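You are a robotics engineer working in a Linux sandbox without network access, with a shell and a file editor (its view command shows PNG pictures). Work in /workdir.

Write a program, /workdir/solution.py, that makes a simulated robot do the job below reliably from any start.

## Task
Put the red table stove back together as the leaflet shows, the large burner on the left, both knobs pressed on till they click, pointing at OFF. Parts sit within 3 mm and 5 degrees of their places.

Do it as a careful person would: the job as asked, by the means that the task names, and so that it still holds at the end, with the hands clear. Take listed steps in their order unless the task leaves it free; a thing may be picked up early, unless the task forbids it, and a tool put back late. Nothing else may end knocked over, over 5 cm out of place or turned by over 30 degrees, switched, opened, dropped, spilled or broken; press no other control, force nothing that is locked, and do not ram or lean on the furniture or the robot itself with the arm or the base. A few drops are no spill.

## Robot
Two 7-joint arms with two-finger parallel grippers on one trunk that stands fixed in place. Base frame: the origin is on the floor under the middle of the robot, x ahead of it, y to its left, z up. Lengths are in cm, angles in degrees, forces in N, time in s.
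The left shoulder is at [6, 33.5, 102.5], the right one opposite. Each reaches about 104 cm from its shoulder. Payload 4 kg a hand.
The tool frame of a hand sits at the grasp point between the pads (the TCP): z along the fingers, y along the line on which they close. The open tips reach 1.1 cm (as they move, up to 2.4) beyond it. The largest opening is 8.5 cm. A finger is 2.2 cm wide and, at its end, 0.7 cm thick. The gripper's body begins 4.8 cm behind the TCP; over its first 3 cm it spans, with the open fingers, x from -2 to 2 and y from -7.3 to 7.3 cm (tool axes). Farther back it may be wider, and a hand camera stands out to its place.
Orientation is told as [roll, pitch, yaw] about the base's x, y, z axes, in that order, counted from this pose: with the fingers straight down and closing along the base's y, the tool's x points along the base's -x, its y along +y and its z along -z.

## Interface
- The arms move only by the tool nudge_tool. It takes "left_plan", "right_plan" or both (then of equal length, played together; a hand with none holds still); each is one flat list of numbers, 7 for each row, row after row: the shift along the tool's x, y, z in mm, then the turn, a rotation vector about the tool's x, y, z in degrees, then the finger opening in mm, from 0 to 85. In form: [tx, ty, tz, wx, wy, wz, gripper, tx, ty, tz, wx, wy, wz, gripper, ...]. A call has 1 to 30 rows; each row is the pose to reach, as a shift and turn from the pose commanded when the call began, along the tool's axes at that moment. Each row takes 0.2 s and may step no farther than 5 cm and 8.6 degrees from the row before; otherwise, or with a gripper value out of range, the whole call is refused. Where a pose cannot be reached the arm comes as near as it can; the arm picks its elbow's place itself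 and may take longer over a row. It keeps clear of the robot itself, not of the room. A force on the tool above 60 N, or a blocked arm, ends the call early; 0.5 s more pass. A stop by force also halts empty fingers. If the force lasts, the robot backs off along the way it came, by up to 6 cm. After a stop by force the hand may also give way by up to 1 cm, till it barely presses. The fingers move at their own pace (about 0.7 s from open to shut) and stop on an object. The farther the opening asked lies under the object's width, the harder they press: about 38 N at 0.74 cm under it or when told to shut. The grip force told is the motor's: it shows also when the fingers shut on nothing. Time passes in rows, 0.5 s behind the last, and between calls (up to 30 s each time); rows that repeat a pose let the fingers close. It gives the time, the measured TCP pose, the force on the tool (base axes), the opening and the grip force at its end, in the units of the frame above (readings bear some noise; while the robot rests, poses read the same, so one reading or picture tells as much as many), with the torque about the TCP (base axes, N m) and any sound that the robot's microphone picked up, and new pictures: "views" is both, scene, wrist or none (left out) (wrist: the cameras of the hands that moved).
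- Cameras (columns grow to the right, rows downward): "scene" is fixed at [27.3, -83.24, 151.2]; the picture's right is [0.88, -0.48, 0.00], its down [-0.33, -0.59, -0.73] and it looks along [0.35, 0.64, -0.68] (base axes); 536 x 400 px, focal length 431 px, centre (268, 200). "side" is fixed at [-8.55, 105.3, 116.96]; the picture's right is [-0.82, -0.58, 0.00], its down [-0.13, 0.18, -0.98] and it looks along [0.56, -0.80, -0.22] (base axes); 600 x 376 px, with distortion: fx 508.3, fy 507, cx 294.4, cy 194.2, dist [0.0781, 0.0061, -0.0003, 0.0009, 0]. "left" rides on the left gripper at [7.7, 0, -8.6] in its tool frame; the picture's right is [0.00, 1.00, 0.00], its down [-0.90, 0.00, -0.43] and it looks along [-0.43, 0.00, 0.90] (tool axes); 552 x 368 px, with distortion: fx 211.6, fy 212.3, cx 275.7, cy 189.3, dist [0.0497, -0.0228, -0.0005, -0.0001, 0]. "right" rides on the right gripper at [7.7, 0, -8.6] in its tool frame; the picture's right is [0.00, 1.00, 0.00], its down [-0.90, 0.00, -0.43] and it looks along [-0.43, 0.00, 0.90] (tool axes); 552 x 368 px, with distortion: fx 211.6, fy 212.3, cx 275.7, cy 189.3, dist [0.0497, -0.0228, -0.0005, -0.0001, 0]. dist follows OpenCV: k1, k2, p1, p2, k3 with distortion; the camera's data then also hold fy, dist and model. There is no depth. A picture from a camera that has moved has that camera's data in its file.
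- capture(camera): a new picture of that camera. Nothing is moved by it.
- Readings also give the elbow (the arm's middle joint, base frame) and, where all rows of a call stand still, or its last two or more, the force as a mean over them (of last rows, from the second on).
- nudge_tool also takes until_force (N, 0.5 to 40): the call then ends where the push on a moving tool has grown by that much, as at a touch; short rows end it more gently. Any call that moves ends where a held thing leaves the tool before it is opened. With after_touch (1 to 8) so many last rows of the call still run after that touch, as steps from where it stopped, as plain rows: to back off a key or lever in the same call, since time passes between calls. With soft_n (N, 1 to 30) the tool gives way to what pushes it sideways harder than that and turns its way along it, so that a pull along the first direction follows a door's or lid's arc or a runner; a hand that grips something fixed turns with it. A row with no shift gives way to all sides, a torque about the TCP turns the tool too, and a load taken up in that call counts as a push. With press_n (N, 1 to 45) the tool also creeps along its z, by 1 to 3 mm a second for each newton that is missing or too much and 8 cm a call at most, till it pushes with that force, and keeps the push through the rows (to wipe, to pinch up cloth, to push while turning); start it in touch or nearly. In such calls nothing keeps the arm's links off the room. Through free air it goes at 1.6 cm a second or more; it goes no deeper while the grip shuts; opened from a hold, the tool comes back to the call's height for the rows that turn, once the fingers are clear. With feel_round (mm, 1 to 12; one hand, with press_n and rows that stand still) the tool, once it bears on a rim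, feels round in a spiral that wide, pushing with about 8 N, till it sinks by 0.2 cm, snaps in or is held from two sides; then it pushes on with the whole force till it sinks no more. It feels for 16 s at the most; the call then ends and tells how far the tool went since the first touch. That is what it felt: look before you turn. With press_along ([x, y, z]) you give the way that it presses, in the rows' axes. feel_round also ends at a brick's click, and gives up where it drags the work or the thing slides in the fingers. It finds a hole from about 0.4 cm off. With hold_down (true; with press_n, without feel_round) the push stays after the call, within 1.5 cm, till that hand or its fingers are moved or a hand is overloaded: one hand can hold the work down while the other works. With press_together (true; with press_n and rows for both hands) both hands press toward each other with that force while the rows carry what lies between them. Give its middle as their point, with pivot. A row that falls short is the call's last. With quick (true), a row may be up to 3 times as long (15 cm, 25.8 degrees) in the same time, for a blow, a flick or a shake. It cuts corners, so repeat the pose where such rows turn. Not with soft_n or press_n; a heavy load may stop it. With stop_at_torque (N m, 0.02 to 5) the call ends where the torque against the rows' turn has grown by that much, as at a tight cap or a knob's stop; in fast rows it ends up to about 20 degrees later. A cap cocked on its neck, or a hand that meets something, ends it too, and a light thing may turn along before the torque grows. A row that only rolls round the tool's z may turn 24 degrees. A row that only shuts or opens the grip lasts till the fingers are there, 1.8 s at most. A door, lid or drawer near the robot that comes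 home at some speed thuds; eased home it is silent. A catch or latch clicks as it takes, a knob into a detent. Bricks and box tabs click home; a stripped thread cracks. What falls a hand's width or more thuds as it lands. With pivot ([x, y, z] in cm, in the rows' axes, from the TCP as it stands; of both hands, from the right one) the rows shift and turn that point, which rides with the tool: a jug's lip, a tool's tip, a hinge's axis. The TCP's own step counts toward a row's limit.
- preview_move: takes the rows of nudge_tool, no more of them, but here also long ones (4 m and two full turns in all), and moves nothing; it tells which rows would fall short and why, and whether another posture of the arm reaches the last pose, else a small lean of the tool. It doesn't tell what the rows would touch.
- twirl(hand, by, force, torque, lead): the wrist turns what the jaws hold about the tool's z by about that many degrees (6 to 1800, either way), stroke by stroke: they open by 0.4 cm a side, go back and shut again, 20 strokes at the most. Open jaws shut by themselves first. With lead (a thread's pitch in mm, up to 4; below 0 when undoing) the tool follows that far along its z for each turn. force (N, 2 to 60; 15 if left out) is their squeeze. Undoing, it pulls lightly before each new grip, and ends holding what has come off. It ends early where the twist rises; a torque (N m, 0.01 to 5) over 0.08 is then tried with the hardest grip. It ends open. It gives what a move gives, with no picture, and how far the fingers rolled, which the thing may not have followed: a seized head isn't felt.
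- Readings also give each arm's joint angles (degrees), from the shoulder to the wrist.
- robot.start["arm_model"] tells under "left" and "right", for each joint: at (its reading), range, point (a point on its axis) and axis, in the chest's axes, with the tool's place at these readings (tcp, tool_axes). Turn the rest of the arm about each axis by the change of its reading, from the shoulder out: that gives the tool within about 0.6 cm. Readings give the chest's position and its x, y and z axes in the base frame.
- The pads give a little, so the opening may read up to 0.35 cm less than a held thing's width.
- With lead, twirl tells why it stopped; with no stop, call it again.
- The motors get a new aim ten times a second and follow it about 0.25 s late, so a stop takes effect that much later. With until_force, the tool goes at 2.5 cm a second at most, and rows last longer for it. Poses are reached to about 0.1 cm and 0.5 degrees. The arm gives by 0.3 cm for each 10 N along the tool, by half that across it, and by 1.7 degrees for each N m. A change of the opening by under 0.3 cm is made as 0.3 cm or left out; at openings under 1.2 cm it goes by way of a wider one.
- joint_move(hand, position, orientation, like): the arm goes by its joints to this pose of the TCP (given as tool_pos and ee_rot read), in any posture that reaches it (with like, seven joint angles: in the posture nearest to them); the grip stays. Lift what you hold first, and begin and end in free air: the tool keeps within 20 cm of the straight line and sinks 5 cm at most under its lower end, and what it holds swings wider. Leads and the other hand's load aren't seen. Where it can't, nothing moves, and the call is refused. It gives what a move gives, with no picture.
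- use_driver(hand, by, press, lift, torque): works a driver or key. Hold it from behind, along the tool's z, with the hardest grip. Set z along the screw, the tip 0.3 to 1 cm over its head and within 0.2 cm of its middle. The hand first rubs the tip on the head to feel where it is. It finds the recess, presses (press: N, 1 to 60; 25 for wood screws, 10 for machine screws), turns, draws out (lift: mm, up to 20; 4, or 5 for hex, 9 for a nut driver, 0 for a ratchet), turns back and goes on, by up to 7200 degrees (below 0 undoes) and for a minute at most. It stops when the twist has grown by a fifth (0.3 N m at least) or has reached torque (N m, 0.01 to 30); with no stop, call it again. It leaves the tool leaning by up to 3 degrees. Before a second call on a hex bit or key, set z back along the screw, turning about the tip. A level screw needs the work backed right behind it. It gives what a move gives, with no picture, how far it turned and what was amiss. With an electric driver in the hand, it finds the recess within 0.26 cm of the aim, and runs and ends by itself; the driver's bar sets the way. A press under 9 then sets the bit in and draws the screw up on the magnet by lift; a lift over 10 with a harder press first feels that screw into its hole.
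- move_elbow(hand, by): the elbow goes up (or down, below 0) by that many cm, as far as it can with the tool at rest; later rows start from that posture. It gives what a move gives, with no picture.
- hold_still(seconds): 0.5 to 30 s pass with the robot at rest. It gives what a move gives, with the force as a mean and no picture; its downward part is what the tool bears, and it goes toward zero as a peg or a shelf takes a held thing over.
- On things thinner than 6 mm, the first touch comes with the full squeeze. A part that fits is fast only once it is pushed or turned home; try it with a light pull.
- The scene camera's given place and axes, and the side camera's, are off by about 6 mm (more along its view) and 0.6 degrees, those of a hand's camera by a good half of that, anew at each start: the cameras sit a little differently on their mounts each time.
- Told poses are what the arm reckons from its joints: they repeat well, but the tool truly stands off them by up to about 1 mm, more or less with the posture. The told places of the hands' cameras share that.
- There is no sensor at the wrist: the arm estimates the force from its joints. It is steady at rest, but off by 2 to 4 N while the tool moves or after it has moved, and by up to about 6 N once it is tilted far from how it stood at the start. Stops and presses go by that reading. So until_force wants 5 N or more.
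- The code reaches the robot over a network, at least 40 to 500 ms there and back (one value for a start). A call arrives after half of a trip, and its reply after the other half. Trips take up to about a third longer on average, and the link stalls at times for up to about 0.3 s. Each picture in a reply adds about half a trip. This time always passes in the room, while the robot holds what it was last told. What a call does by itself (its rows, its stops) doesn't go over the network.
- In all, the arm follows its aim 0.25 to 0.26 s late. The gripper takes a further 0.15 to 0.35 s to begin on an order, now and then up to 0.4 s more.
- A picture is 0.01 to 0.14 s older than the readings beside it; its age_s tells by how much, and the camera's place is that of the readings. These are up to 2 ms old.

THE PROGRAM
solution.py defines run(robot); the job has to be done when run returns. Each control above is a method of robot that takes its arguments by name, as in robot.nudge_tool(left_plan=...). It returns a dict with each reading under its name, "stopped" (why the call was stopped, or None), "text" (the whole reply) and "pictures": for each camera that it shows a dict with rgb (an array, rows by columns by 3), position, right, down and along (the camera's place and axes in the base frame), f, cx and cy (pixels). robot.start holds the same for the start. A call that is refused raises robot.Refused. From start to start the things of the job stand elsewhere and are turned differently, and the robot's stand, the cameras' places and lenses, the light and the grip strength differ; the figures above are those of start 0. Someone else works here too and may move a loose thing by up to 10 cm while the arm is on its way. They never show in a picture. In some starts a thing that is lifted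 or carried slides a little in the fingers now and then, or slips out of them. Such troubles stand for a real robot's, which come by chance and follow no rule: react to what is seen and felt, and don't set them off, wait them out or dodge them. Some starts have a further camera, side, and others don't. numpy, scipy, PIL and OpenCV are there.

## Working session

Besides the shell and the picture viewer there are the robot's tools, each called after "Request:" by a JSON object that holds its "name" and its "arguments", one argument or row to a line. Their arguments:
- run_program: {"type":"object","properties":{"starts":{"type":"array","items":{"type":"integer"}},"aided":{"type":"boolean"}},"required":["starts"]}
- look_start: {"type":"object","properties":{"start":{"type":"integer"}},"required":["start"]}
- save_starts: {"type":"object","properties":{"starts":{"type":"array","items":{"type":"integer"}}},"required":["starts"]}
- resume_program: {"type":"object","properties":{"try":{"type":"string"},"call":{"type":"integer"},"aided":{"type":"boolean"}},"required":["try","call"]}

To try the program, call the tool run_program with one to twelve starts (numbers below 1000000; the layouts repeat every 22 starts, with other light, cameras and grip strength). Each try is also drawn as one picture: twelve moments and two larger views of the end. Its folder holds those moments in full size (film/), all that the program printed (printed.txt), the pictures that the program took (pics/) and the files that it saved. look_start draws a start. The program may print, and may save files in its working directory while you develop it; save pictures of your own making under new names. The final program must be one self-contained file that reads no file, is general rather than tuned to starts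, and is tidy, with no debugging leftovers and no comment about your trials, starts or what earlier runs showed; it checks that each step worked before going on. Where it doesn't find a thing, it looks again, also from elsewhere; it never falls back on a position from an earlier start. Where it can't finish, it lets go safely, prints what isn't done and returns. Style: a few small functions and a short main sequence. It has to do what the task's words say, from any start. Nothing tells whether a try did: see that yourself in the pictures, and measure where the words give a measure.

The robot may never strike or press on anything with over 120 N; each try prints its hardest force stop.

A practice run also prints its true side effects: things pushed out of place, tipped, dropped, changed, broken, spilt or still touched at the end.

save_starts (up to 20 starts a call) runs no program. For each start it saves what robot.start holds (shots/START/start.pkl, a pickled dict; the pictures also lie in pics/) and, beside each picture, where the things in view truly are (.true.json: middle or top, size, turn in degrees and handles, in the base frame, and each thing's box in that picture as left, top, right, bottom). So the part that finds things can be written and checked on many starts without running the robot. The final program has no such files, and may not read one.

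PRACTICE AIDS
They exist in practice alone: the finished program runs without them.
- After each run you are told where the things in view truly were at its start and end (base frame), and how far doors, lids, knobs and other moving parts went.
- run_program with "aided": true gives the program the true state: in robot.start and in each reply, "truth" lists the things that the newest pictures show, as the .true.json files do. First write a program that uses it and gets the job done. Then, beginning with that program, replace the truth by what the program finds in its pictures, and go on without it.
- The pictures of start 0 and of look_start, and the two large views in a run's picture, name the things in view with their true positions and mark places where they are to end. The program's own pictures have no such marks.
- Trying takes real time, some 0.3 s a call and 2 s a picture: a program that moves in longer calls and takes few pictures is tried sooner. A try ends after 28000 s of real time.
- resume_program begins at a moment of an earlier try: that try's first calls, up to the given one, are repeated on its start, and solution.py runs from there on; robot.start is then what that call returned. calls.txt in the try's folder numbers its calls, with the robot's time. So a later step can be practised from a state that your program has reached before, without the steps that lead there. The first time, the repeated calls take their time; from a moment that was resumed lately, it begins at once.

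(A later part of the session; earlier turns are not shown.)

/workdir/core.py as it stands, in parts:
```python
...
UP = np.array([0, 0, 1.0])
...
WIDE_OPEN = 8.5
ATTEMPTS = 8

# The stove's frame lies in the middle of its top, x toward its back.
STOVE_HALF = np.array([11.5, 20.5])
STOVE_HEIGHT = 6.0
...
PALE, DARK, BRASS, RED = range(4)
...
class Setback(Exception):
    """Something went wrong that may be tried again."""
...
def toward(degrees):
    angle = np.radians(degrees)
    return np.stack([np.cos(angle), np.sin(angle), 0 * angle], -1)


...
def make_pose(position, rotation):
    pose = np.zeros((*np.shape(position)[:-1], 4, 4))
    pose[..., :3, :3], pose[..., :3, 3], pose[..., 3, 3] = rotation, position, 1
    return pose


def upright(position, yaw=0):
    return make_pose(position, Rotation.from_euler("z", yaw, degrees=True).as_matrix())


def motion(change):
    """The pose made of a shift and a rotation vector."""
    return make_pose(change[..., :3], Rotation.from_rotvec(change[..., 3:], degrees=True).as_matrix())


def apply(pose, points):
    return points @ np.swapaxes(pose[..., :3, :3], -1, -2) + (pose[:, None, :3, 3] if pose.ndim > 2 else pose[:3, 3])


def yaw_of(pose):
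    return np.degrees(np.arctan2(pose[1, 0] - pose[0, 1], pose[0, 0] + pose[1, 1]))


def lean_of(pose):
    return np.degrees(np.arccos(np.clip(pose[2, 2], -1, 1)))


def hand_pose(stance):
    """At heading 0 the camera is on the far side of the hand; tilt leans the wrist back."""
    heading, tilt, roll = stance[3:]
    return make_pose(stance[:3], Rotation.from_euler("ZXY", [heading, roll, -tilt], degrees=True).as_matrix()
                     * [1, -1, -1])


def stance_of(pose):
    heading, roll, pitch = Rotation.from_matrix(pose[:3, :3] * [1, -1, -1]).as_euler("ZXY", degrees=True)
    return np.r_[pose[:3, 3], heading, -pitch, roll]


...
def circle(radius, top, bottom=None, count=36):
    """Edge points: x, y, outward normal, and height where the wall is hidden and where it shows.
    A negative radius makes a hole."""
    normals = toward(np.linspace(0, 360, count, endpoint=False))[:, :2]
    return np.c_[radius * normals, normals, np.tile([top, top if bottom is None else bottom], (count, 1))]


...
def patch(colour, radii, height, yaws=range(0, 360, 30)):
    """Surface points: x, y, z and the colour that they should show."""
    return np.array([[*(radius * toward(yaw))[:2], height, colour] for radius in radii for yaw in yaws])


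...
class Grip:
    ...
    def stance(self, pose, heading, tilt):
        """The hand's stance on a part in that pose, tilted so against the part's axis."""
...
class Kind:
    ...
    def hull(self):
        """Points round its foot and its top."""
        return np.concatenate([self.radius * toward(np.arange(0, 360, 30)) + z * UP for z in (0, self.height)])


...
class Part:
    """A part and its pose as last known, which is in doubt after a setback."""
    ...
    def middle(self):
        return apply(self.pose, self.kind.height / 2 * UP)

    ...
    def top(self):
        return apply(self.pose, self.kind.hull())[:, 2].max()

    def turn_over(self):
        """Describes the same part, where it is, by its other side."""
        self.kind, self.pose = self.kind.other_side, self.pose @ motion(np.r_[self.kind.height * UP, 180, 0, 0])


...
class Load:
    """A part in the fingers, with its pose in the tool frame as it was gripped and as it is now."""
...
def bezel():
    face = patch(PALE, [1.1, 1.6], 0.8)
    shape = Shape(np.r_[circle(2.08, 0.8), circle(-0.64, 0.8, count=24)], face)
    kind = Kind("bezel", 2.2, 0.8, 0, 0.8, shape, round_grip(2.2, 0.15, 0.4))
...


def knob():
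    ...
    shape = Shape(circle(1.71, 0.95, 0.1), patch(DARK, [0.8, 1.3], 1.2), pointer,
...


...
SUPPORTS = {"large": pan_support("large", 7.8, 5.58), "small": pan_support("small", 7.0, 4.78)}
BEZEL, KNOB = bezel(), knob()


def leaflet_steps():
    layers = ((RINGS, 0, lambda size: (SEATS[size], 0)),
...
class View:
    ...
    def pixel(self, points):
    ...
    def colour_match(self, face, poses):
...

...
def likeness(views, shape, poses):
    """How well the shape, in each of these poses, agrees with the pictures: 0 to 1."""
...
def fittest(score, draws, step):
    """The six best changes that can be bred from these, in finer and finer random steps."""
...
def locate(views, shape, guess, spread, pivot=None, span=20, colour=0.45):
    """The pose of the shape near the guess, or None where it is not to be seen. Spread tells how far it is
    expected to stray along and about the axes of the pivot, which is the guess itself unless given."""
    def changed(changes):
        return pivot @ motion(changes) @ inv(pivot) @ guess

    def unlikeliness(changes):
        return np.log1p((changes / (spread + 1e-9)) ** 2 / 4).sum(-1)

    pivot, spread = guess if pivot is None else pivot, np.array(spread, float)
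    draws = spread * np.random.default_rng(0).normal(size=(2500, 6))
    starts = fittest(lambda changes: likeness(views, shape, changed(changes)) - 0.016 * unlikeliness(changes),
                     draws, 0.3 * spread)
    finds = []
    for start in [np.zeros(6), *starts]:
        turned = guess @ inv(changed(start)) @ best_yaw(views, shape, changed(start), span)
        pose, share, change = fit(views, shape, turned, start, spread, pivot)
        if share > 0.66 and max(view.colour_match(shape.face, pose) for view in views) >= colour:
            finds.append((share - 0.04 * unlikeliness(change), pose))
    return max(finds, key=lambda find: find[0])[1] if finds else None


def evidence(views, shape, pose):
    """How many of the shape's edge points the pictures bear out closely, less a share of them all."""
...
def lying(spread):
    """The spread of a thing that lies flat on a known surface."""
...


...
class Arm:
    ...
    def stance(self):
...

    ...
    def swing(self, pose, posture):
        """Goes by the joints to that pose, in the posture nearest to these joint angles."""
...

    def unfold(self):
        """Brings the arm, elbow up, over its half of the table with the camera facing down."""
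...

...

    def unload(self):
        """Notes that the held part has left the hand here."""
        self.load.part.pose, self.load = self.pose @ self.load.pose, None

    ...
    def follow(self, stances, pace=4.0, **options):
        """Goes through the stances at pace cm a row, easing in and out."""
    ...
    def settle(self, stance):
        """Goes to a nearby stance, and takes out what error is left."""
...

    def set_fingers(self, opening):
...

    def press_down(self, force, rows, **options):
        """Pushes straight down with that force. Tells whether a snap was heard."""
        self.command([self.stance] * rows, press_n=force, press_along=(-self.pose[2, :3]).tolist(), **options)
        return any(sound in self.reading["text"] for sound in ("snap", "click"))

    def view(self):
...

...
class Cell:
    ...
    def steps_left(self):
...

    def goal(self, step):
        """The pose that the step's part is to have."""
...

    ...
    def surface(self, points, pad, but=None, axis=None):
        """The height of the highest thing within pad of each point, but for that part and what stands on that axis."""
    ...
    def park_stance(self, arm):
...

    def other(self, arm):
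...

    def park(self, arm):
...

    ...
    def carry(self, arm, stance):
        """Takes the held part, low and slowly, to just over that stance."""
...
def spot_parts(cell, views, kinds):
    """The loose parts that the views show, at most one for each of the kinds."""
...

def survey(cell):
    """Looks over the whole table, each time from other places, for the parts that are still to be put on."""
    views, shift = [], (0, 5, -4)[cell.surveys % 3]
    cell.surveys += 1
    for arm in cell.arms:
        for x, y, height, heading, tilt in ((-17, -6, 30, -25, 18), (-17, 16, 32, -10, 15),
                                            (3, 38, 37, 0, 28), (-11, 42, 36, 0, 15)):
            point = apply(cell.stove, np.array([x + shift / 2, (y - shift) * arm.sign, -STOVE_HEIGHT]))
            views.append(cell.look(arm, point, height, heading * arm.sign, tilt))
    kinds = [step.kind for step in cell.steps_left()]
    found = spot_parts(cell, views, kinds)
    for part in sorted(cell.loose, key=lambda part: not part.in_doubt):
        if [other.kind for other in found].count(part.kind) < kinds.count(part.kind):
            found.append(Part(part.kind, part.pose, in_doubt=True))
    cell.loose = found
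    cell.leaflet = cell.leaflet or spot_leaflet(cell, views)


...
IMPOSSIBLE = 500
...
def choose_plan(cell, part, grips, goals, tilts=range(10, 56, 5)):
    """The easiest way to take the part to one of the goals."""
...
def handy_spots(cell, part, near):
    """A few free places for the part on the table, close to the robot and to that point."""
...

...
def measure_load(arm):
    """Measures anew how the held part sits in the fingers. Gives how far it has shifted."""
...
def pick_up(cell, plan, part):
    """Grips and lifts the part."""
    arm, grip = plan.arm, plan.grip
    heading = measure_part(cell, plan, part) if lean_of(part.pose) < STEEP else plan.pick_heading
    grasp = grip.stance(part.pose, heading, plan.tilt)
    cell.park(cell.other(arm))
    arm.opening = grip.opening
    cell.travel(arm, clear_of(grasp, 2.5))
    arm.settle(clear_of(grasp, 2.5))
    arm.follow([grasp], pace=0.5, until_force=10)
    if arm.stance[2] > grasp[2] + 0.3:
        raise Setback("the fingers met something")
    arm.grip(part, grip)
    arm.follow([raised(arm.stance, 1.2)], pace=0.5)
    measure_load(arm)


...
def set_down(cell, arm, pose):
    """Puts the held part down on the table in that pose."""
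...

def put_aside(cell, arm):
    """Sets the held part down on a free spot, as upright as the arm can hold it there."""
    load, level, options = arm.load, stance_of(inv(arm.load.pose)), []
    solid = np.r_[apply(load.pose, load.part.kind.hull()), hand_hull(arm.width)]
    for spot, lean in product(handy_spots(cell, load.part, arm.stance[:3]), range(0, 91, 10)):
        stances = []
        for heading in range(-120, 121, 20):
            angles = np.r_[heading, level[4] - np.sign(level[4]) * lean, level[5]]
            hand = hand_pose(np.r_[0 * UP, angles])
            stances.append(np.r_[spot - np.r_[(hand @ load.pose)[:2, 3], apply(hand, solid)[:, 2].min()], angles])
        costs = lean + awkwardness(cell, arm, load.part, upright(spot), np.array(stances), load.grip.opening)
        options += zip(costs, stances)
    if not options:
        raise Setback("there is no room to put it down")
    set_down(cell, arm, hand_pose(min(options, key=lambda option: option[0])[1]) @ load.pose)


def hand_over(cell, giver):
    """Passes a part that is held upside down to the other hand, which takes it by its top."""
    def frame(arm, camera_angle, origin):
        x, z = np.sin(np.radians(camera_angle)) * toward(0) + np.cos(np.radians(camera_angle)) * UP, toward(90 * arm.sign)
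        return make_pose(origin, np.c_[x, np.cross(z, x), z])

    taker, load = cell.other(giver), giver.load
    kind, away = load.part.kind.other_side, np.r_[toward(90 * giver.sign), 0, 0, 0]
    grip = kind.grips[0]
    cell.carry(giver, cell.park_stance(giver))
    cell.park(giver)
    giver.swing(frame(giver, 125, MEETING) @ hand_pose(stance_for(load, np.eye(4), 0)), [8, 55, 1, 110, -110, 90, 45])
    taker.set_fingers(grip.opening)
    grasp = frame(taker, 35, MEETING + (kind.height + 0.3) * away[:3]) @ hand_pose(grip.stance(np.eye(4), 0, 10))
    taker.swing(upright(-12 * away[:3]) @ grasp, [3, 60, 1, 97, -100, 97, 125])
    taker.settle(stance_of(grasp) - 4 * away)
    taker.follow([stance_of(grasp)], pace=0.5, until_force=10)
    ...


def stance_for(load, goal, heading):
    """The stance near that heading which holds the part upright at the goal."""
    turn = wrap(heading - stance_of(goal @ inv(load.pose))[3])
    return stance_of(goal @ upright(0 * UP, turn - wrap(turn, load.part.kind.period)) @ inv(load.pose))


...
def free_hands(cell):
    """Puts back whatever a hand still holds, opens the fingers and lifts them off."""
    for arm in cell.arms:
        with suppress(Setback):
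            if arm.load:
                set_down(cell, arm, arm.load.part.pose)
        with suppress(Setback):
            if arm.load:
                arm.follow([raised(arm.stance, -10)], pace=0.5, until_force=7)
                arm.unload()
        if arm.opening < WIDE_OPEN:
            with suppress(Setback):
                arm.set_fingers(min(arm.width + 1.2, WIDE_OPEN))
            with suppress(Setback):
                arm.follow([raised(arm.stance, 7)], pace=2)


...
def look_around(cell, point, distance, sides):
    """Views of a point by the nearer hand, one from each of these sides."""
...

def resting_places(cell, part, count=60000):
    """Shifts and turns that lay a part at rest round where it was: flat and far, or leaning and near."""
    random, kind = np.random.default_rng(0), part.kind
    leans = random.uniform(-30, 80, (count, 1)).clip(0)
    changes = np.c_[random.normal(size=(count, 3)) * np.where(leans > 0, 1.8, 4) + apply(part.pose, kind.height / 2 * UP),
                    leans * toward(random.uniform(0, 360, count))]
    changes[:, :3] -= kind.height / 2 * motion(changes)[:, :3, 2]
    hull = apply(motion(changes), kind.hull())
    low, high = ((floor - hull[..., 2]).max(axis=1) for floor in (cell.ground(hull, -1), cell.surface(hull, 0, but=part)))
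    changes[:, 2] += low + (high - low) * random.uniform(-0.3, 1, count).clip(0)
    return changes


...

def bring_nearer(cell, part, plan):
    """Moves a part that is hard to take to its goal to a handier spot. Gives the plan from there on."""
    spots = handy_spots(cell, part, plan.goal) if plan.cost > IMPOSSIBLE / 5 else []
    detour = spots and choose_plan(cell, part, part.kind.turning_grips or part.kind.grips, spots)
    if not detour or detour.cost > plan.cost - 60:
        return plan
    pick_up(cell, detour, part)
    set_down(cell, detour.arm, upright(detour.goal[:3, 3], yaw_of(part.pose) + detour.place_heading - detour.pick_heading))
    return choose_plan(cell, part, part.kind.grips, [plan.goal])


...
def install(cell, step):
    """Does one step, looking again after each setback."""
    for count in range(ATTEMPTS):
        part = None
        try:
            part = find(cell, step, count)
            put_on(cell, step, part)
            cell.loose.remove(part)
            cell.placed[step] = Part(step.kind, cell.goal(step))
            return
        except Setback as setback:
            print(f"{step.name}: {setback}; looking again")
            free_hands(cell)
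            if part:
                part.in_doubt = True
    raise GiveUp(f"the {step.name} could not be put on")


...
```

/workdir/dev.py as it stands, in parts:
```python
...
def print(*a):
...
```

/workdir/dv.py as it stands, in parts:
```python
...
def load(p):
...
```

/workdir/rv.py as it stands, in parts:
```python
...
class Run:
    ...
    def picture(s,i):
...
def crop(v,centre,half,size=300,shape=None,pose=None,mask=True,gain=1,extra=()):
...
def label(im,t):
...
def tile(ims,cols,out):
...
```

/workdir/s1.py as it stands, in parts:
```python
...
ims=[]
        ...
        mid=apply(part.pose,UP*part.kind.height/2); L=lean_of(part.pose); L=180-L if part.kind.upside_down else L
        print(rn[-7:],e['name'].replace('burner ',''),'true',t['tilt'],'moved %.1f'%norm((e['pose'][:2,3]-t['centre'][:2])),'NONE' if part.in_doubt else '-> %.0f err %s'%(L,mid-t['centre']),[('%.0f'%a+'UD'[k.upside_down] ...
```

```bash
cd /workdir && python3 - <<'EOF'
s=open('core.py').read()
def rep(a,b):
    global s
    assert s.count(a)==1,(s.count(a),a)
    s=s.replace(a,b)
def between(a,b,new):
    global s
    i=s.index(a); j=s.index(b,i); s=s[:i]+new+s[j:]
rep('ATTEMPTS = 8\n','ATTEMPTS = 8\nSTEEP = 20\nMEETING = np.array([56, 0, 100.0])\n')
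between('def hand_over(','def stance_for(','''def sideways(arm, camera_angle, origin):
    """A frame whose z points to the arm's side and whose x is turned that far from upward to forward."""
    x, z = toward(90 - camera_angle)[[0, 2, 1]], toward(90 * arm.sign)
    return make_pose(origin, np.c_[x, np.cross(z, x), z])


def exchange(giver, taker):
    """The hands meet, fingers crossed, and the part changes hands."""
    part, outward = giver.load.part, toward(90 * taker.sign)
    grip = part.kind.other_side.grips[0]
    offer = sideways(giver, 125, MEETING) @ hand_pose(stance_for(giver.load, np.eye(4), 0))
    grasp = sideways(taker, 35, MEETING - (part.kind.height + 0.3) * outward) @ hand_pose(grip.stance(np.eye(4), 0, 10))
    taker.set_fingers(grip.opening)
    taker.swing(upright(12 * outward) @ grasp, [3, 60, 1, 97, -100, 97, 125])
    giver.swing(upright(-12 * outward) @ offer, [8, 55, 1, 110, -110, 90, 45])
    giver.settle(stance_of(offer))
    taker.settle(stance_of(upright(3.5 * outward) @ grasp))
    if taker.follow([stance_of(grasp)], pace=0.5, until_force=12):
        raise Setback("the hands did not meet as they should")
    taker.grip(grip)
    giver.unload()
    part.turn_over()
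    taker.take(part, grip)


def hand_over(cell, giver):
    """Passes a part that is held upside down to the other hand, which takes it by its top."""
    taker = cell.other(giver)
    cell.carry(giver, cell.park_stance(giver))
    cell.park(giver)
    try:
        exchange(giver, taker)
    finally:
        for arm in sorted(cell.arms, key=lambda arm: arm.load is not None):
            if not arm.load:
                arm.set_fingers(WIDE_OPEN)
            if arm.stance[1] * arm.sign < 8:
                arm.follow([arm.stance + np.r_[12 * toward(90 * arm.sign), 0, 0, 0]], pace=2)
            arm.unfold()
    measure_load(taker)
    return taker


''')
rep('''    arm.grip(part, grip)
''','''    arm.grip(grip)
    arm.take(part, grip)
''')
rep('''    def press_down(self,''','''    def grip(self, grip):
        self.set_fingers(0)
        if abs(self.width - grip.width) > (0.3 if grip.width < 1 else 0.5):
            raise Setback("the fingers did not get it")

    def press_down(self,''')
rep('''    def unload(self):''','''    def take(self, part, grip):
        """Notes that the part, where it is, is now in the hand."""
        self.load = Load(part, grip, inv(self.pose) @ part.pose, inv(self.pose) @ part.pose)

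    def unload(self):''')
rep('''                set_down(cell, arm, arm.load.part.pose)
''','''                put_aside(cell, arm)
''')
rep('"""Puts back whatever a hand still holds,','"""Puts down whatever a hand still holds,')
rep('''        if share > 0.66 and max(view.colour_match(shape.face, pose) for view in views) >= colour:
''','''        if share > 0.66 and all(max(view.colour_match(patches, pose) for view in views) >= colour
                                for patches in (shape.face, shape.marks) if patches is not None):
''')
rep('''BEZEL, KNOB = bezel(), knob()
''','''BEZEL, KNOB = bezel(), knob()
KNOB_BODY = np.r_[patch(DARK, [1.6], 0.1), patch(DARK, [1.6], 0.9),
                  [(x, y, z, DARK) for x in (-1.4, 0, 1.4) for y in (-0.5, 0.5) for z in (1.7, 2.35)]]
''')
between('def resting_places(','def bring_nearer(','''def resting_places(cell, part, solid, leans, scatter, yaws=0):
    """Shifts and turns, drawn at random, that lay these points of a part at rest round where it was."""
    random, count = np.random.default_rng(0), len(leans)
    turns = (Rotation.from_rotvec(leans[:, None] * toward(random.uniform(0, 360, count)), degrees=True)
             * Rotation.from_rotvec(random.uniform(0, yaws, (count, 1)) * UP, degrees=True))
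    feet = part.middle + scatter * random.normal(size=(count, 3)) - turns.apply(part.kind.height / 2 * UP)
    points = apply(make_pose(feet, turns.as_matrix()), solid)
    low, high = ((floor - points[..., 2]).max(axis=1) for floor in (cell.ground(points, -1), cell.surface(points, 0, part)))
    feet[:, 2] += low + (high - low) * random.uniform(-0.3, 1, count).clip(0)
    return np.c_[feet, turns.as_rotvec(degrees=True)]


def ways_to_lie(cell, views, kind, places):
    """The poses in which the views may show a part of that kind, each with its evidence."""
    starts = fittest(lambda changes: likeness(views, kind.shape, motion(changes)), places, np.r_[0.3, 0.3, 0.3, 5, 5, 0])
    for index, start in enumerate(starts):
        if any(norm(start[:3] - other[:3]) < 0.5 for other in starts[:index]):
            continue
        pose = locate(views, kind.shape, motion(start), (0.3, 0.3, 0.3, 4, 4, 8), span=180)
        if pose is None:
            continue
        ground = cell.ground(pose[:3, 3])
        if abs(pose[2, 3] - ground) < 0.8 and lean_of(pose) < 15:
            flat = locate(views, kind.shape, upright(np.r_[pose[:2, 3], ground], yaw_of(pose)), lying(0.2))
            if flat is not None:
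                yield 1.25 * evidence(views, kind.shape, flat), Part(kind, flat)
        if pose[2, 3] > ground + 0.1:
            yield evidence(views, kind.shape, pose), Part(kind, upright(-0.08 * UP) @ pose)


def toppled_knob(cell, views, part):
    """A knob on its side shows no marks: it is fitted into the dark patch that it makes in each view."""
    def darkness(changes):
        return np.mean([view.colour_match(KNOB_BODY, motion(changes)) for view in views], axis=0)

    places = resting_places(cell, part, KNOB_BODY[:, :3], np.linspace(88, 132, 40000), 4, yaws=360)
    best = fittest(darkness, places, np.r_[0.2, 0.2, 0.04, 6, 6, 6])[:1]
    return [Part(KNOB, motion(best[0]))] if darkness(best)[0] > 0.88 else []


def sightings_of(cell, views, part):
    """How the views show a part that was last known near here, the likeliest way first."""
    places = np.r_[resting_places(cell, part, part.kind.hull(), np.zeros(12000), 4),
                   resting_places(cell, part, part.kind.hull(), np.linspace(2, 80, 36000), 1.8)]
    finds = [find for kind in (part.kind, part.kind.other_side) if kind for find in ways_to_lie(cell, views, kind, places)]
    ways = [way for weight, way in sorted(finds, key=lambda find: -find[0]) if weight > 11 * len(views)]
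    return ways + (toppled_knob(cell, views, part) if part.kind is KNOB else [])


def search(cell, part, turn):
    """Looks for a part round where it was, from the side that is away from the stove."""
    x, y, _ = apply(inv(cell.stove), part.middle)
    outward = yaw_of(cell.stove) + (90 * np.sign(y) if abs(y) - STOVE_HALF[1] > -x - STOVE_HALF[0] else 180)
    point = np.r_[part.middle[:2], cell.ground(part.middle) + part.kind.height]
    views = look_around(cell, point, 17 + part.kind.radius, outward + turn + np.array([-70, 0, 70]))
    twins = [other for other in cell.parts() if other.kind.name == part.kind.name and other is not part]
    for way in sightings_of(cell, views, part):
        if all(norm(way.middle - twin.middle) > 1.5 for twin in twins):
            part.kind, part.pose, part.in_doubt = way.kind, way.pose, False
            return


def find(cell, step, turn):
    """The loose part for this step. One that is in doubt is looked for where it was, then everywhere."""
    def choice():
        return max((part for part in cell.loose if part.kind.name == step.kind.name), default=None,
                   key=lambda part: (part.in_doubt, part.pose[1, 3] * step.spot[1]))

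    for everywhere in (False, True):
        if everywhere:
            survey(cell)
        part = choice()
        if part and part.in_doubt:
            search(cell, part, turn + 40 * everywhere)
        if part and not part.in_doubt:
            return part
    raise Setback("it was not found")


def set_right(cell, part):
    """Puts a part that has fallen over upright on the table."""
    if part.kind.upside_down and lean_of(part.pose) > 45:
        part.turn_over()
    tilts = range(10, 46, 5) if part.kind.upside_down else range(-65, 150, 10)
    plan = choose_plan(cell, part, part.kind.turning_grips or part.kind.grips, [part.pose], tilts)
    pick_up(cell, plan, part)
    put_aside(cell, hand_over(cell, plan.arm) if part.kind.upside_down else plan.arm)
    part.in_doubt = True


''')
rep('''    spots = handy_spots(cell, part, plan.goal) if plan.cost > IMPOSSIBLE / 5 else []
    detour = spots and choose_plan(cell, part, part.kind.turning_grips or part.kind.grips, spots)
''','''    spots = [upright(spot, yaw_of(plan.goal)) for spot in handy_spots(cell, part, (part.middle + plan.goal[:3, 3]) / 2)]
    detour = spots and plan.cost > IMPOSSIBLE / 5 and choose_plan(cell, part, part.kind.turning_grips or part.kind.grips, spots)
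''')
rep('''            part = find(cell, step, count)
''','''            part = find(cell, step, turn=40 * (count % 3 - 1))
            if part.kind.upside_down or lean_of(part.pose) > STEEP:
                print(f"{step.name}: it has fallen over; setting it right")
                set_right(cell, part)
                continue
''')
between('''    kinds = [step.kind for step in cell.steps_left()]''','''    cell.leaflet = cell.leaflet or''','''    kinds = [step.kind for step in cell.steps_left()]
    cell.loose = merged(cell.loose, spot_parts(cell, views, kinds), kinds)
''')
rep('''def survey(cell):''','''def merged(known, spotted, kinds):
    """The spotted parts, in doubt where they have moved, and the known ones that were not spotted, in doubt too."""
    parts, rest = [], sorted(known, key=lambda part: not part.in_doubt)
    for part in spotted:
        same = [old for old in rest if old.kind.name == part.kind.name and norm(old.middle - part.middle) < 1]
        parts.append(same[0] if same else Part(part.kind, part.pose, in_doubt=bool(known)))
        rest = [old for old in rest if old is not parts[-1]]
    for old in rest:
        if sum(part.kind.name == old.kind.name for part in parts) < sum(kind.name == old.kind.name for kind in kinds):
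            parts.append(Part(old.kind, old.pose, in_doubt=True))
    return parts


def survey(cell):''')
open('core.py','w').write(s)
t=open('s1.py').read()
t=t.replace("""[('%.0f'%a+'UD'[k.upside_down]+'%.0f'%lean_of(p)) for a,k,p in sorted(out,key=lambda o:-o[0])[:4]]""","""[('%.0f'%a+'UD'[p.kind.upside_down]+'%.0f'%lean_of(p.pose)) for a,p in sorted(out,key=lambda o:-o[0])[:3]]""")
t+='''        if 'knob' in e['name'] and not part.in_doubt:
            for v in vs:
                im=crop(v,mid,3.5,210,mask=False); c=v.pixel(mid); k=210/2/(3.5*v.picture['f']/((mid-v.eye)@v.axes[2]))
                for q in (v.pixel(apply(part.pose,KNOB_BODY[:,:3]))-c)*k+105: cv2.circle(im,(int(q[0]),int(q[1])),1,(0,255,0),-1)
                ims.append(label(im,'%s %.0f %.2f'%(t['tilt'],L,v.colour_match(KNOB_BODY,part.pose))))
if ims: tile(ims,6,'tmp/a.png')
'''
open('s1.py','w').write(t)
EOF
python3 s1.py 018_start0,018_start7,018_start12 knob | sed "s/'//g"
```

```text
_start0 knob true 128 moved 5.3 -> 106 err [ 0.2  -0.77 -0.05] [] 9s
_start0 knob true 128 moved 28.5 -> 119 err [-15.56 -17.19   0.57] [] 9s
_start7 knob true 90 moved 3.3 NONE [] 10s
_start7 knob true 90 moved 44.2 NONE [] 9s
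start12 knob true 106 moved 4.1 -> 106 err [-0.04 -0.03 -0.12] [] 10s
```

View /workdir/tmp/a.png

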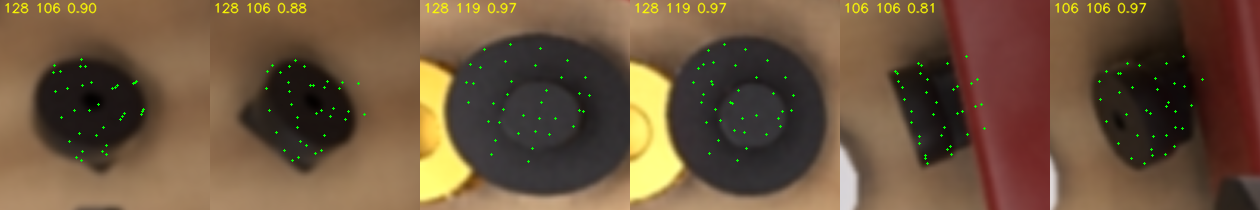

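```bash
cd /workdir && ls && wc -l core.py dev.py && cat mk.sh && sed -n 1,420p core.py
```

```text
a1.py
a2.py
c1.py
c2.py
c3.py
c4.py
c5.py
cal0.py
core.py
core_v016.py
core_v017.py
dev.py
dv.py
dv2.py
e1.py
e2.py
e3.py
ev.py
exp1.py
g1.py
g2.py
g3.py
h1.py
kin.py
lg.sh
lib0.py
mk.sh
mont.py
p1.py
pics
rp.py
rp2.py
runs
rv.py
s1.py
shots
solution.py
start0
t1.py
t2.py
tmp
u1.py
vis.py
 1416 core.py
  105 dev.py
 1521 total
#!/bin/bash
# mk.sh [drop 0/1] [seed]
cd /workdir; (cat core.py; sed "s/__DROP__/${1:-0}/g; s/__SEED__/${2:-0}/g" dev.py) > solution.py; python3 -c "import solution"
"""Puts the red table stove back together in the leaflet's order.

The hand cameras are calibrated on the stove and then find the parts. Each part is measured on the
table, in the hand and at its place, lowered in by touch, and checked. Lengths are in cm, angles in
degrees. A pose is a 4 x 4 matrix; a hand's stance is x, y, z, heading, tilt and roll.
"""
from contextlib import suppress
from dataclasses import dataclass, field
from itertools import product

import cv2
import numpy as np
from numpy.linalg import inv, norm
from scipy.optimize import least_squares
from scipy.spatial.transform import Rotation

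UP = np.array([0, 0, 1.0])
CAMERA = np.array([7.7, 0, -8.6])
CAMERA_PITCH = 25.5
UPPER_ARM, FOREARM, HAND = 42.1, 31.4, 31.0
WIDE_OPEN = 8.5
ATTEMPTS = 8
STEEP = 20
MEETING = np.array([56, 0, 100.0])

# The stove's frame lies in the middle of its top, x toward its back.
STOVE_HALF = np.array([11.5, 20.5])
STOVE_HEIGHT = 6.0
USUAL_TABLE_HEIGHT = 74.0
TABLE_FRONT = -26
BURNERS = {"large": np.array([2.8, 10.5, 0]), "small": np.array([2.8, -10.5, 0])}
SPINDLES = {"left": np.array([-8.3, 4, 0]), "right": np.array([-8.3, -4, 0])}
LABEL_FROM_SPINDLE = np.array([3.27, 0.07, 0])
SEAT_HEIGHT, SPINDLE_HEIGHT = 1.4, 1.8
WORK_HALF_WIDTH = 61

PALE, DARK, BRASS, RED = range(4)
WOOD = np.array([185, 145, 104.0])


class Setback(Exception):
    """Something went wrong that may be tried again."""


class GiveUp(Exception):
    """The job cannot be finished."""


# ---------------------------------------------------------------- geometry

def toward(degrees):
    angle = np.radians(degrees)
    return np.stack([np.cos(angle), np.sin(angle), 0 * angle], -1)


def wrap(degrees, period=360):
    return (degrees + period / 2) % period - period / 2


def ramp(value, low, high):
    return np.clip((value - low) / (high - low), 0, 1)


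def grid(half_x, half_y, step):
    x, y = np.meshgrid(np.arange(-half_x, half_x + 1e-6, step), np.arange(-half_y, half_y + 1e-6, step))
    return np.c_[x.ravel(), y.ravel(), np.zeros(x.size)]


def make_pose(position, rotation):
    pose = np.zeros((*np.shape(position)[:-1], 4, 4))
    pose[..., :3, :3], pose[..., :3, 3], pose[..., 3, 3] = rotation, position, 1
    return pose


def upright(position, yaw=0):
    return make_pose(position, Rotation.from_euler("z", yaw, degrees=True).as_matrix())


def motion(change):
    """The pose made of a shift and a rotation vector."""
    return make_pose(change[..., :3], Rotation.from_rotvec(change[..., 3:], degrees=True).as_matrix())


def apply(pose, points):
    return points @ np.swapaxes(pose[..., :3, :3], -1, -2) + (pose[:, None, :3, 3] if pose.ndim > 2 else pose[:3, 3])


def yaw_of(pose):
    return np.degrees(np.arctan2(pose[1, 0] - pose[0, 1], pose[0, 0] + pose[1, 1]))


def lean_of(pose):
    return np.degrees(np.arccos(np.clip(pose[2, 2], -1, 1)))


def hand_pose(stance):
    """At heading 0 the camera is on the far side of the hand; tilt leans the wrist back."""
    heading, tilt, roll = stance[3:]
    return make_pose(stance[:3], Rotation.from_euler("ZXY", [heading, roll, -tilt], degrees=True).as_matrix()
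                     * [1, -1, -1])


def stance_of(pose):
    heading, roll, pitch = Rotation.from_matrix(pose[:3, :3] * [1, -1, -1]).as_euler("ZXY", degrees=True)
    return np.r_[pose[:3, 3], heading, -pitch, roll]


def raised(stance, height):
    return stance + np.r_[UP * height, 0, 0, 0]


def fingertip(opening):
    """How far the fingertips reach beyond the TCP."""
    return np.sqrt(5.75 ** 2 - (opening / 2 - 0.55) ** 2) - 3.3


def hand_hull(opening):
    """Points on the fingers, body, wrist and camera, in the tool frame."""
    sections = ((0, 1.1, 0.75), (1, 1.1, 1.05), (2.3, 1.1, 1.4), (3.75, 1.35, 2), (5, 1.95, 3.1))
    fingers = [(x, side * (opening / 2 + y), fingertip(opening) - back) for back, half, thick in sections
               for x in (-half, 0, half) for side in (-1, 1) for y in (0, thick)]
    knuckles = [(x, side * (5.4 + 0.23 * opening), z) for x in (-2, 2) for side in (-1, 1) for z in (-6.5, -8.5)]
    wrist = [4.5 * toward(angle) + UP * z for angle in range(0, 360, 45) for z in (-7, -11, -15, -23, -31)]
    camera = [CAMERA + (x, y, z) for x in (-2, 2) for y in (-2, 2) for z in (-2, 1.5)]
    return np.array(fingers + knuckles + wrist + camera)


def hand_outlines(opening):
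    """Polygons, in the tool frame, that cover the hand in its own camera's picture."""
    finger = np.array([(1.1, 0, 0.1), (1.1, 0.9, 0.1), (1.1, 1.6, -3.1), (1.1, 3.1, -3.5), (1.1, 3.5, -4),
                       (1.1, 7.5 - opening / 5, -8), (-2, -0.1, -8), (-1.1, -0.05, -3.5), (-1.1, -0.05, 0.1)])
    finger += [0, opening / 2, fingertip(opening)]
    return finger, finger * [1, -1, 1], np.array([(2, -6, -5.1), (2, 6, -5.1), (2, 6, -8), (2, -6, -8)])


# ---------------------------------------------------------------- the parts

def circle(radius, top, bottom=None, count=36):
    """Edge points: x, y, outward normal, and height where the wall is hidden and where it shows.
    A negative radius makes a hole."""
    normals = toward(np.linspace(0, 360, count, endpoint=False))[:, :2]
    return np.c_[radius * normals, normals, np.tile([top, top if bottom is None else bottom], (count, 1))]


def bars(start, end, width, top, bottom, yaws):
    """Edge points along both sides of radial bars."""
    return np.array([[*(along * toward(yaw) + width / 2 * toward(yaw + side))[:2], *toward(yaw + side)[:2], top, bottom]
                     for yaw in yaws for along in np.linspace(start, end, 8) for side in (-90, 90)])


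def crossing(along, width, height):
    """Edge points across a bar on the x axis."""
    return np.array([[along, y, 1, 0, height, height] for y in np.linspace(-width, width, 4) / 2])


def patch(colour, radii, height, yaws=range(0, 360, 30)):
    """Surface points: x, y, z and the colour that they should show."""
    return np.array([[*(radius * toward(yaw))[:2], height, colour] for radius in radii for yaw in yaws])


@dataclass
class Shape:
    """How a thing looks: its round edges and its face, then the edges and marks that tell its yaw."""
    rims: np.ndarray
    face: np.ndarray
    spokes: np.ndarray = field(default_factory=lambda: np.zeros((0, 6)))
    marks: np.ndarray = None


@dataclass
class Grip:
    """A way to hold a part. The pads' lowest corner stands at height low and covers bite of the part;
    back and side move it off the middle; headings go in steps from the part's yaw. Play is how far the
    part may shift and turn in the fingers: along and about the heading, the closing line and the vertical."""
    width: float
    opening: float
    low: float
    bite: float
    back: float = 0
    side: float = 0
    roll: float = 0
    step: float = 15
    play: tuple = (0.15, 0.15, 0.15, 1, 3, 0)

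    def stance(self, pose, heading, tilt):
        """The hand's stance on a part in that pose, tilted so against the part's axis."""
        slope, way = np.tan(np.radians(abs(tilt))), np.sign(tilt)
        if abs(tilt) < 60:
            back = self.back + way * (min(self.bite / slope, 2.2 * np.cos(np.radians(tilt))) - self.bite * slope) / 2
            height, on_pad = self.low, np.array([-1.1 * way, 0, fingertip(self.width)])
        else:
            back, height, on_pad = self.back, self.low + self.bite / 2, (fingertip(self.width) - 0.7) * UP
        hand = hand_pose(np.r_[self.side * toward(heading + 90) - back * toward(heading) + height * UP,
                               heading, tilt, self.roll])
        return stance_of(pose @ upright(0 * UP, -yaw_of(pose)) @ hand @ upright(-on_pad))


@dataclass(eq=False)
class Kind:
    """A kind of part. Its foot stands at level over the stove's top when it is home and sinks by
    depth on the way in; its looks repeat every period degrees; turning grips can hold it any way round.
    A small part that lies upside down is a kind of its own, the other side."""
    name: str
    radius: float
    height: float
    level: float
    depth: float
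    shape: Shape
    grips: list
    period: float = 1e-6
    turning_grips: list = None
    other_side: "Kind" = None
    upside_down: bool = False

    def with_underside(self, rims, face, low, bite):
        self.other_side = Kind(self.name, self.radius, self.height, 0, 0, Shape(rims, face),
                               round_grip(self.radius, low, bite), other_side=self, upside_down=True)
        return self

    def hull(self):
        """Points round its foot and its top."""
        return np.concatenate([self.radius * toward(np.arange(0, 360, 30)) + z * UP for z in (0, self.height)])


@dataclass(eq=False)
class Part:
    """A part and its pose as last known, which is in doubt after a setback."""
    kind: Kind
    pose: np.ndarray
    in_doubt: bool = False

    @property
    def middle(self):
        return apply(self.pose, self.kind.height / 2 * UP)

    @property
    def top(self):
        return apply(self.pose, self.kind.hull())[:, 2].max()

    def turn_over(self):
        """Describes the same part, where it is, by its other side."""
        self.kind, self.pose = self.kind.other_side, self.pose @ motion(np.r_[self.kind.height * UP, 180, 0, 0])


@dataclass
class Load:
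    """A part in the fingers, with its pose in the tool frame as it was gripped and as it is now."""
    part: Part
    grip: Grip
    gripped: np.ndarray
    pose: np.ndarray


@dataclass(eq=False)
class Step:
    """A kind of part and where it goes, in the stove's frame. It is aimed at a landmark that stands
    on the same axis at that level; with no landmark, at the spindle by its OFF label."""
    name: str
    kind: Kind
    spot: np.ndarray
    yaw: float = 0
    landmark: Shape = None
    landmark_level: float = 0
    snaps: bool = False


def round_grip(radius, low, bite):
    return [Grip(2 * radius, 2 * radius + 1.6, low, bite)]


def seat_shape(outer, hole):
    return Shape(np.r_[circle(-hole, SEAT_HEIGHT), circle(outer, SEAT_HEIGHT)],
                 patch(PALE, [(outer + hole) / 2], SEAT_HEIGHT))


def rim_shape(radius):
    return Shape(circle(radius, 1.15, count=48), patch(PALE, [radius - 0.2], 1.2))


def drip_ring(size, radius, hole):
    shape = Shape(np.r_[rim_shape(radius).rims, circle(-hole, 0.45)], patch(PALE, [hole + 1.2, radius - 1.6], 0.3))
    grips = [Grip(0.45, 1.5, 0.42, 0.45, side=side * (radius - 0.52), roll=-18 * side,
                  play=(0.1, 0.05, 0.15, 7, 3, 5)) for side in (-1, 1)]
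    return Kind(f"{size} drip ring", radius, 1.2, 0, 1.4, shape, grips)


def burner_cup(size, radius, recess, stem):
    shape = Shape(np.r_[circle(radius - 0.1, 2.8), circle(-recess, 2.75)], patch(PALE, [0.6, radius - 0.45], 2.8))
    kind = Kind(f"{size} burner cup", radius, 2.8, 0.2, 1.2, shape, round_grip(radius, 1.35, 0.7))
    return kind.with_underside(np.r_[circle(radius - 0.15, 1.6), circle(stem, 2.8)],
                               patch(PALE, [radius - 0.7], 1.6), 0.25, 0.7)


def burner_crown(size, radius, recess, stem):
    shape = Shape(np.r_[circle(radius - 0.1, 1.7), circle(-recess, 1.65)], patch(BRASS, [0.5, radius - 0.7], 1.7))
    kind = Kind(f"{size} burner crown", radius, 1.7, 2.3, 0.7, shape, round_grip(radius, 0.55, 0.6))
    return kind.with_underside(np.r_[circle(radius, 1.05), circle(stem, 1.65)],
                               patch(BRASS, [0.5, radius - 0.6], 1.2), 0.15, 0.45)


def burner_cap(size, radius, stem):
    shape = Shape(circle(radius, 1.0, 0.7, count=48), patch(DARK, [0.8, radius - 0.6], 1.1))
    kind = Kind(f"{size} burner cap", radius, 1.2, 3.4, 0.6, shape, round_grip(radius, 0.45, 0.35))
    return kind.with_underside(np.r_[circle(radius, 0.6, 0.3, count=48), circle(stem, 1.1, count=16)],
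                               patch(DARK, [0.8, radius - 0.6], 0.6), 0.05, 0.35)


def pan_support(size, radius, hoop):
    arms = (0, 90, 180, 270)
    shape = Shape(np.r_[circle(hoop + 0.3, 0.55, 0.1), circle(0.3 - hoop, 0.55, 0.1)],
                  patch(DARK, [hoop], 0.4, range(0, 360, 15)), bars(3.6, radius - 0.3, 0.5, 5.45, 4.6, arms),
                  patch(DARK, np.linspace(3.6, radius - 0.3, 8), 5.3, arms))
    grips = [Grip(0.5, 2.6, 3.8, 1.2, back=hoop - 0.2, step=90, play=(0.15, 0.1, 0.15, 2, 6, 2))]
    return Kind(f"{size} pan support", radius, 5.5, 0.3, 0.9, shape, grips, period=90)


def bezel():
    face = patch(PALE, [1.1, 1.6], 0.8)
    shape = Shape(np.r_[circle(2.08, 0.8), circle(-0.64, 0.8, count=24)], face)
    kind = Kind("bezel", 2.2, 0.8, 0, 0.8, shape, round_grip(2.2, 0.15, 0.4))
    return kind.with_underside(np.r_[circle(2.2, 0.8), circle(-0.71, 0.8, count=24)], face, 0.15, 0.4)


def knob():
    pointer = np.r_[bars(0.35, 1.25, 0.35, 2.5, 2.5, [0]), crossing(0.19, 0.2, 2.5), crossing(1.41, 0.2, 2.5)]
    shape = Shape(circle(1.71, 0.95, 0.1), patch(DARK, [0.8, 1.3], 1.2), pointer,
                  patch(PALE, np.linspace(0.35, 1.25, 8), 2.5, [0]))
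    by_the_fin = [Grip(1.2, 2.8, 1.35, 0.6, step=360, play=(0.1, 0.06, 0.15, 0.7, 0.7, 1))]
    return Kind("knob", 1.7, 2.5, 0.8, 1.0, shape, by_the_fin, period=360, turning_grips=round_grip(1.7, 0.2, 0.6))


SEATS = {"large": seat_shape(2.0, 1.36), "small": seat_shape(1.6, 1.15)}
RINGS = {"large": drip_ring("large", 6.68, 2.27), "small": drip_ring("small", 5.88, 1.87)}
CUPS = {"large": burner_cup("large", 2.7, 1.8, 1.06), "small": burner_cup("small", 2.2, 1.39, 0.86)}
CROWNS = {"large": burner_crown("large", 2.9, 1.3, 1.46), "small": burner_crown("small", 2.4, 1.0, 1.07)}
CAPS = {"large": burner_cap("large", 2.7, 1.0), "small": burner_cap("small", 2.2, 0.7)}
SUPPORTS = {"large": pan_support("large", 7.8, 5.58), "small": pan_support("small", 7.0, 4.78)}
BEZEL, KNOB = bezel(), knob()
KNOB_BODY = np.r_[patch(DARK, [1.6], 0.1), patch(DARK, [1.6], 0.9),
                  [(x, y, z, DARK) for x in (-1.4, 0, 1.4) for y in (-0.5, 0.5) for z in (1.7, 2.35)]]


def leaflet_steps():
    layers = ((RINGS, 0, lambda size: (SEATS[size], 0)),
              (CUPS, 0, lambda size: (SEATS[size], 0)),
              (CROWNS, 0, lambda size: (CUPS[size].shape, CUPS[size].level)),
              (CAPS, 0, lambda size: (CROWNS[size].shape, CROWNS[size].level)),
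              (SUPPORTS, 45, lambda size: (rim_shape(RINGS[size].radius), 0)))
    return ([Step(kinds[size].name, kinds[size], spot, yaw, *landmark(size))
             for kinds, yaw, landmark in layers for size, spot in BURNERS.items()]
            + [Step(f"{side} {kind.name}", kind, spot, snaps=kind is KNOB)
               for kind in (BEZEL, KNOB) for side, spot in SPINDLES.items()])


# ---------------------------------------------------------------- seeing

def remounted(eye, axes, mount):
    """A camera's place and axes, corrected by its mount's shift and turn."""
    return eye + mount[:3] @ axes, Rotation.from_rotvec(mount[3:], degrees=True).as_matrix() @ axes


class View:
    """A hand camera's picture, with its edges, its colours and the part of it that the hand leaves free."""

    def __init__(self, picture, mount, balance, hidden):
        self.picture, self.hidden = picture, hidden
        self.told = np.array(picture["position"]), np.array([picture[axis] for axis in ("right", "down", "along")])
        self.eye, self.axes = remounted(*self.told, mount)
        self.rgb = cv2.GaussianBlur(np.float32(picture["rgb"] * balance), (0, 0), 0.7)
        self.seen = np.pad(np.ones(np.subtract(self.rgb.shape[:2], 2), np.uint8), 1)
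        for outline in hidden:
            cv2.fillPoly(self.seen, [np.int32(self.pixel(outline).round())], 0)
        self.seen = cv2.erode(self.seen, np.ones((5, 5), np.uint8))
        self.edges, self.colours = self.thin_edges(), self.colour_shares()

    def thin_edges(self):
        """Edge strength up to 1, as a complex number whose angle is twice the edge's."""
        slope = (cv2.Sobel(self.rgb, -1, 1, 0) + 1j * cv2.Sobel(self.rgb, -1, 0, 1)) / 8
        power = np.float32((np.abs(slope) ** 2).sum(-1))
        return (slope ** 2).sum(-1) / (cv2.dilate(power, np.ones((3, 3))) + 60)

    def colour_shares(self):
        red, green, blue = np.moveaxis(np.maximum(self.rgb, 0) + 4, -1, 0)
        grey = ramp(np.minimum(green, blue) / red, 0.66, 0.8)
        return np.dstack([grey * ramp(red, 60, 110), np.maximum(grey, ramp(red, 90, 60)) * ramp(red, 160, 90),
                          ramp((green - blue) / red, 0.28, 0.38),
                          ramp((red - green) / red, 0.25, 0.4) * ramp(blue / green, 0.84, 0.92)])

    def pixel(self, points):
        rays = (points - self.eye) @ self.axes.T
        x, y = np.moveaxis(rays[..., :2] / np.maximum(rays[..., 2:], 0.5), -1, 0)
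        k1, k2, p1, p2, k3 = self.picture.get("dist", np.zeros(5))
        square = np.minimum(x * x + y * y, 2.5)
        gain = 1 + square * (k1 + square * (k2 + square * k3))
        u = self.picture["f"] * (x * gain + 2 * p1 * x * y + p2 * (square + 2 * x * x))
        v = self.picture.get("fy", self.picture["f"]) * (y * gain + 2 * p2 * x * y + p1 * (square + 2 * y * y))
        return np.stack([u + self.picture["cx"], v + self.picture["cy"]], -1)

    def index(self, points):
        pixel = np.clip(self.pixel(points) + 0.5, 0, np.subtract(self.seen.shape[::-1], 1)).astype(int)
        return pixel[..., 1], pixel[..., 0]

    def trust(self, points):
        """Views from straight above count most."""
        slope = norm(points[:, :2] - self.eye[:2], axis=1) / (self.eye[2] - points[:, 2])
        return 1 / (1 + (2 * slope) ** 4)

    def outline(self, edges, poses):
        """Where a thing's edge points stand as seen from here, and their normals in the picture."""
        points, axis = apply(poses, edges[:, [0, 1, 4]]), poses[..., None, :3, 2]
        outward = edges[:, 2:4] @ np.swapaxes(poses[..., :3, :2], -1, -2)
        near_side = ((self.eye - points) * outward).sum(-1) > 0
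        points = points + (near_side * (edges[:, 5] - edges[:, 4]))[..., None] * axis
        normals = np.cross(points - self.eye, np.cross(axis, outward)) @ self.axes[:2].T
        return points, normals / norm(normals, axis=-1, keepdims=True)

    def shows(self, points, poses):
        """Which points of a thing in these poses are in sight."""
        sight = self.eye - poses[..., :3, 3]
        facing = (sight * poses[..., :3, 2]).sum(-1) > 0.2 * norm(sight, axis=-1)
```

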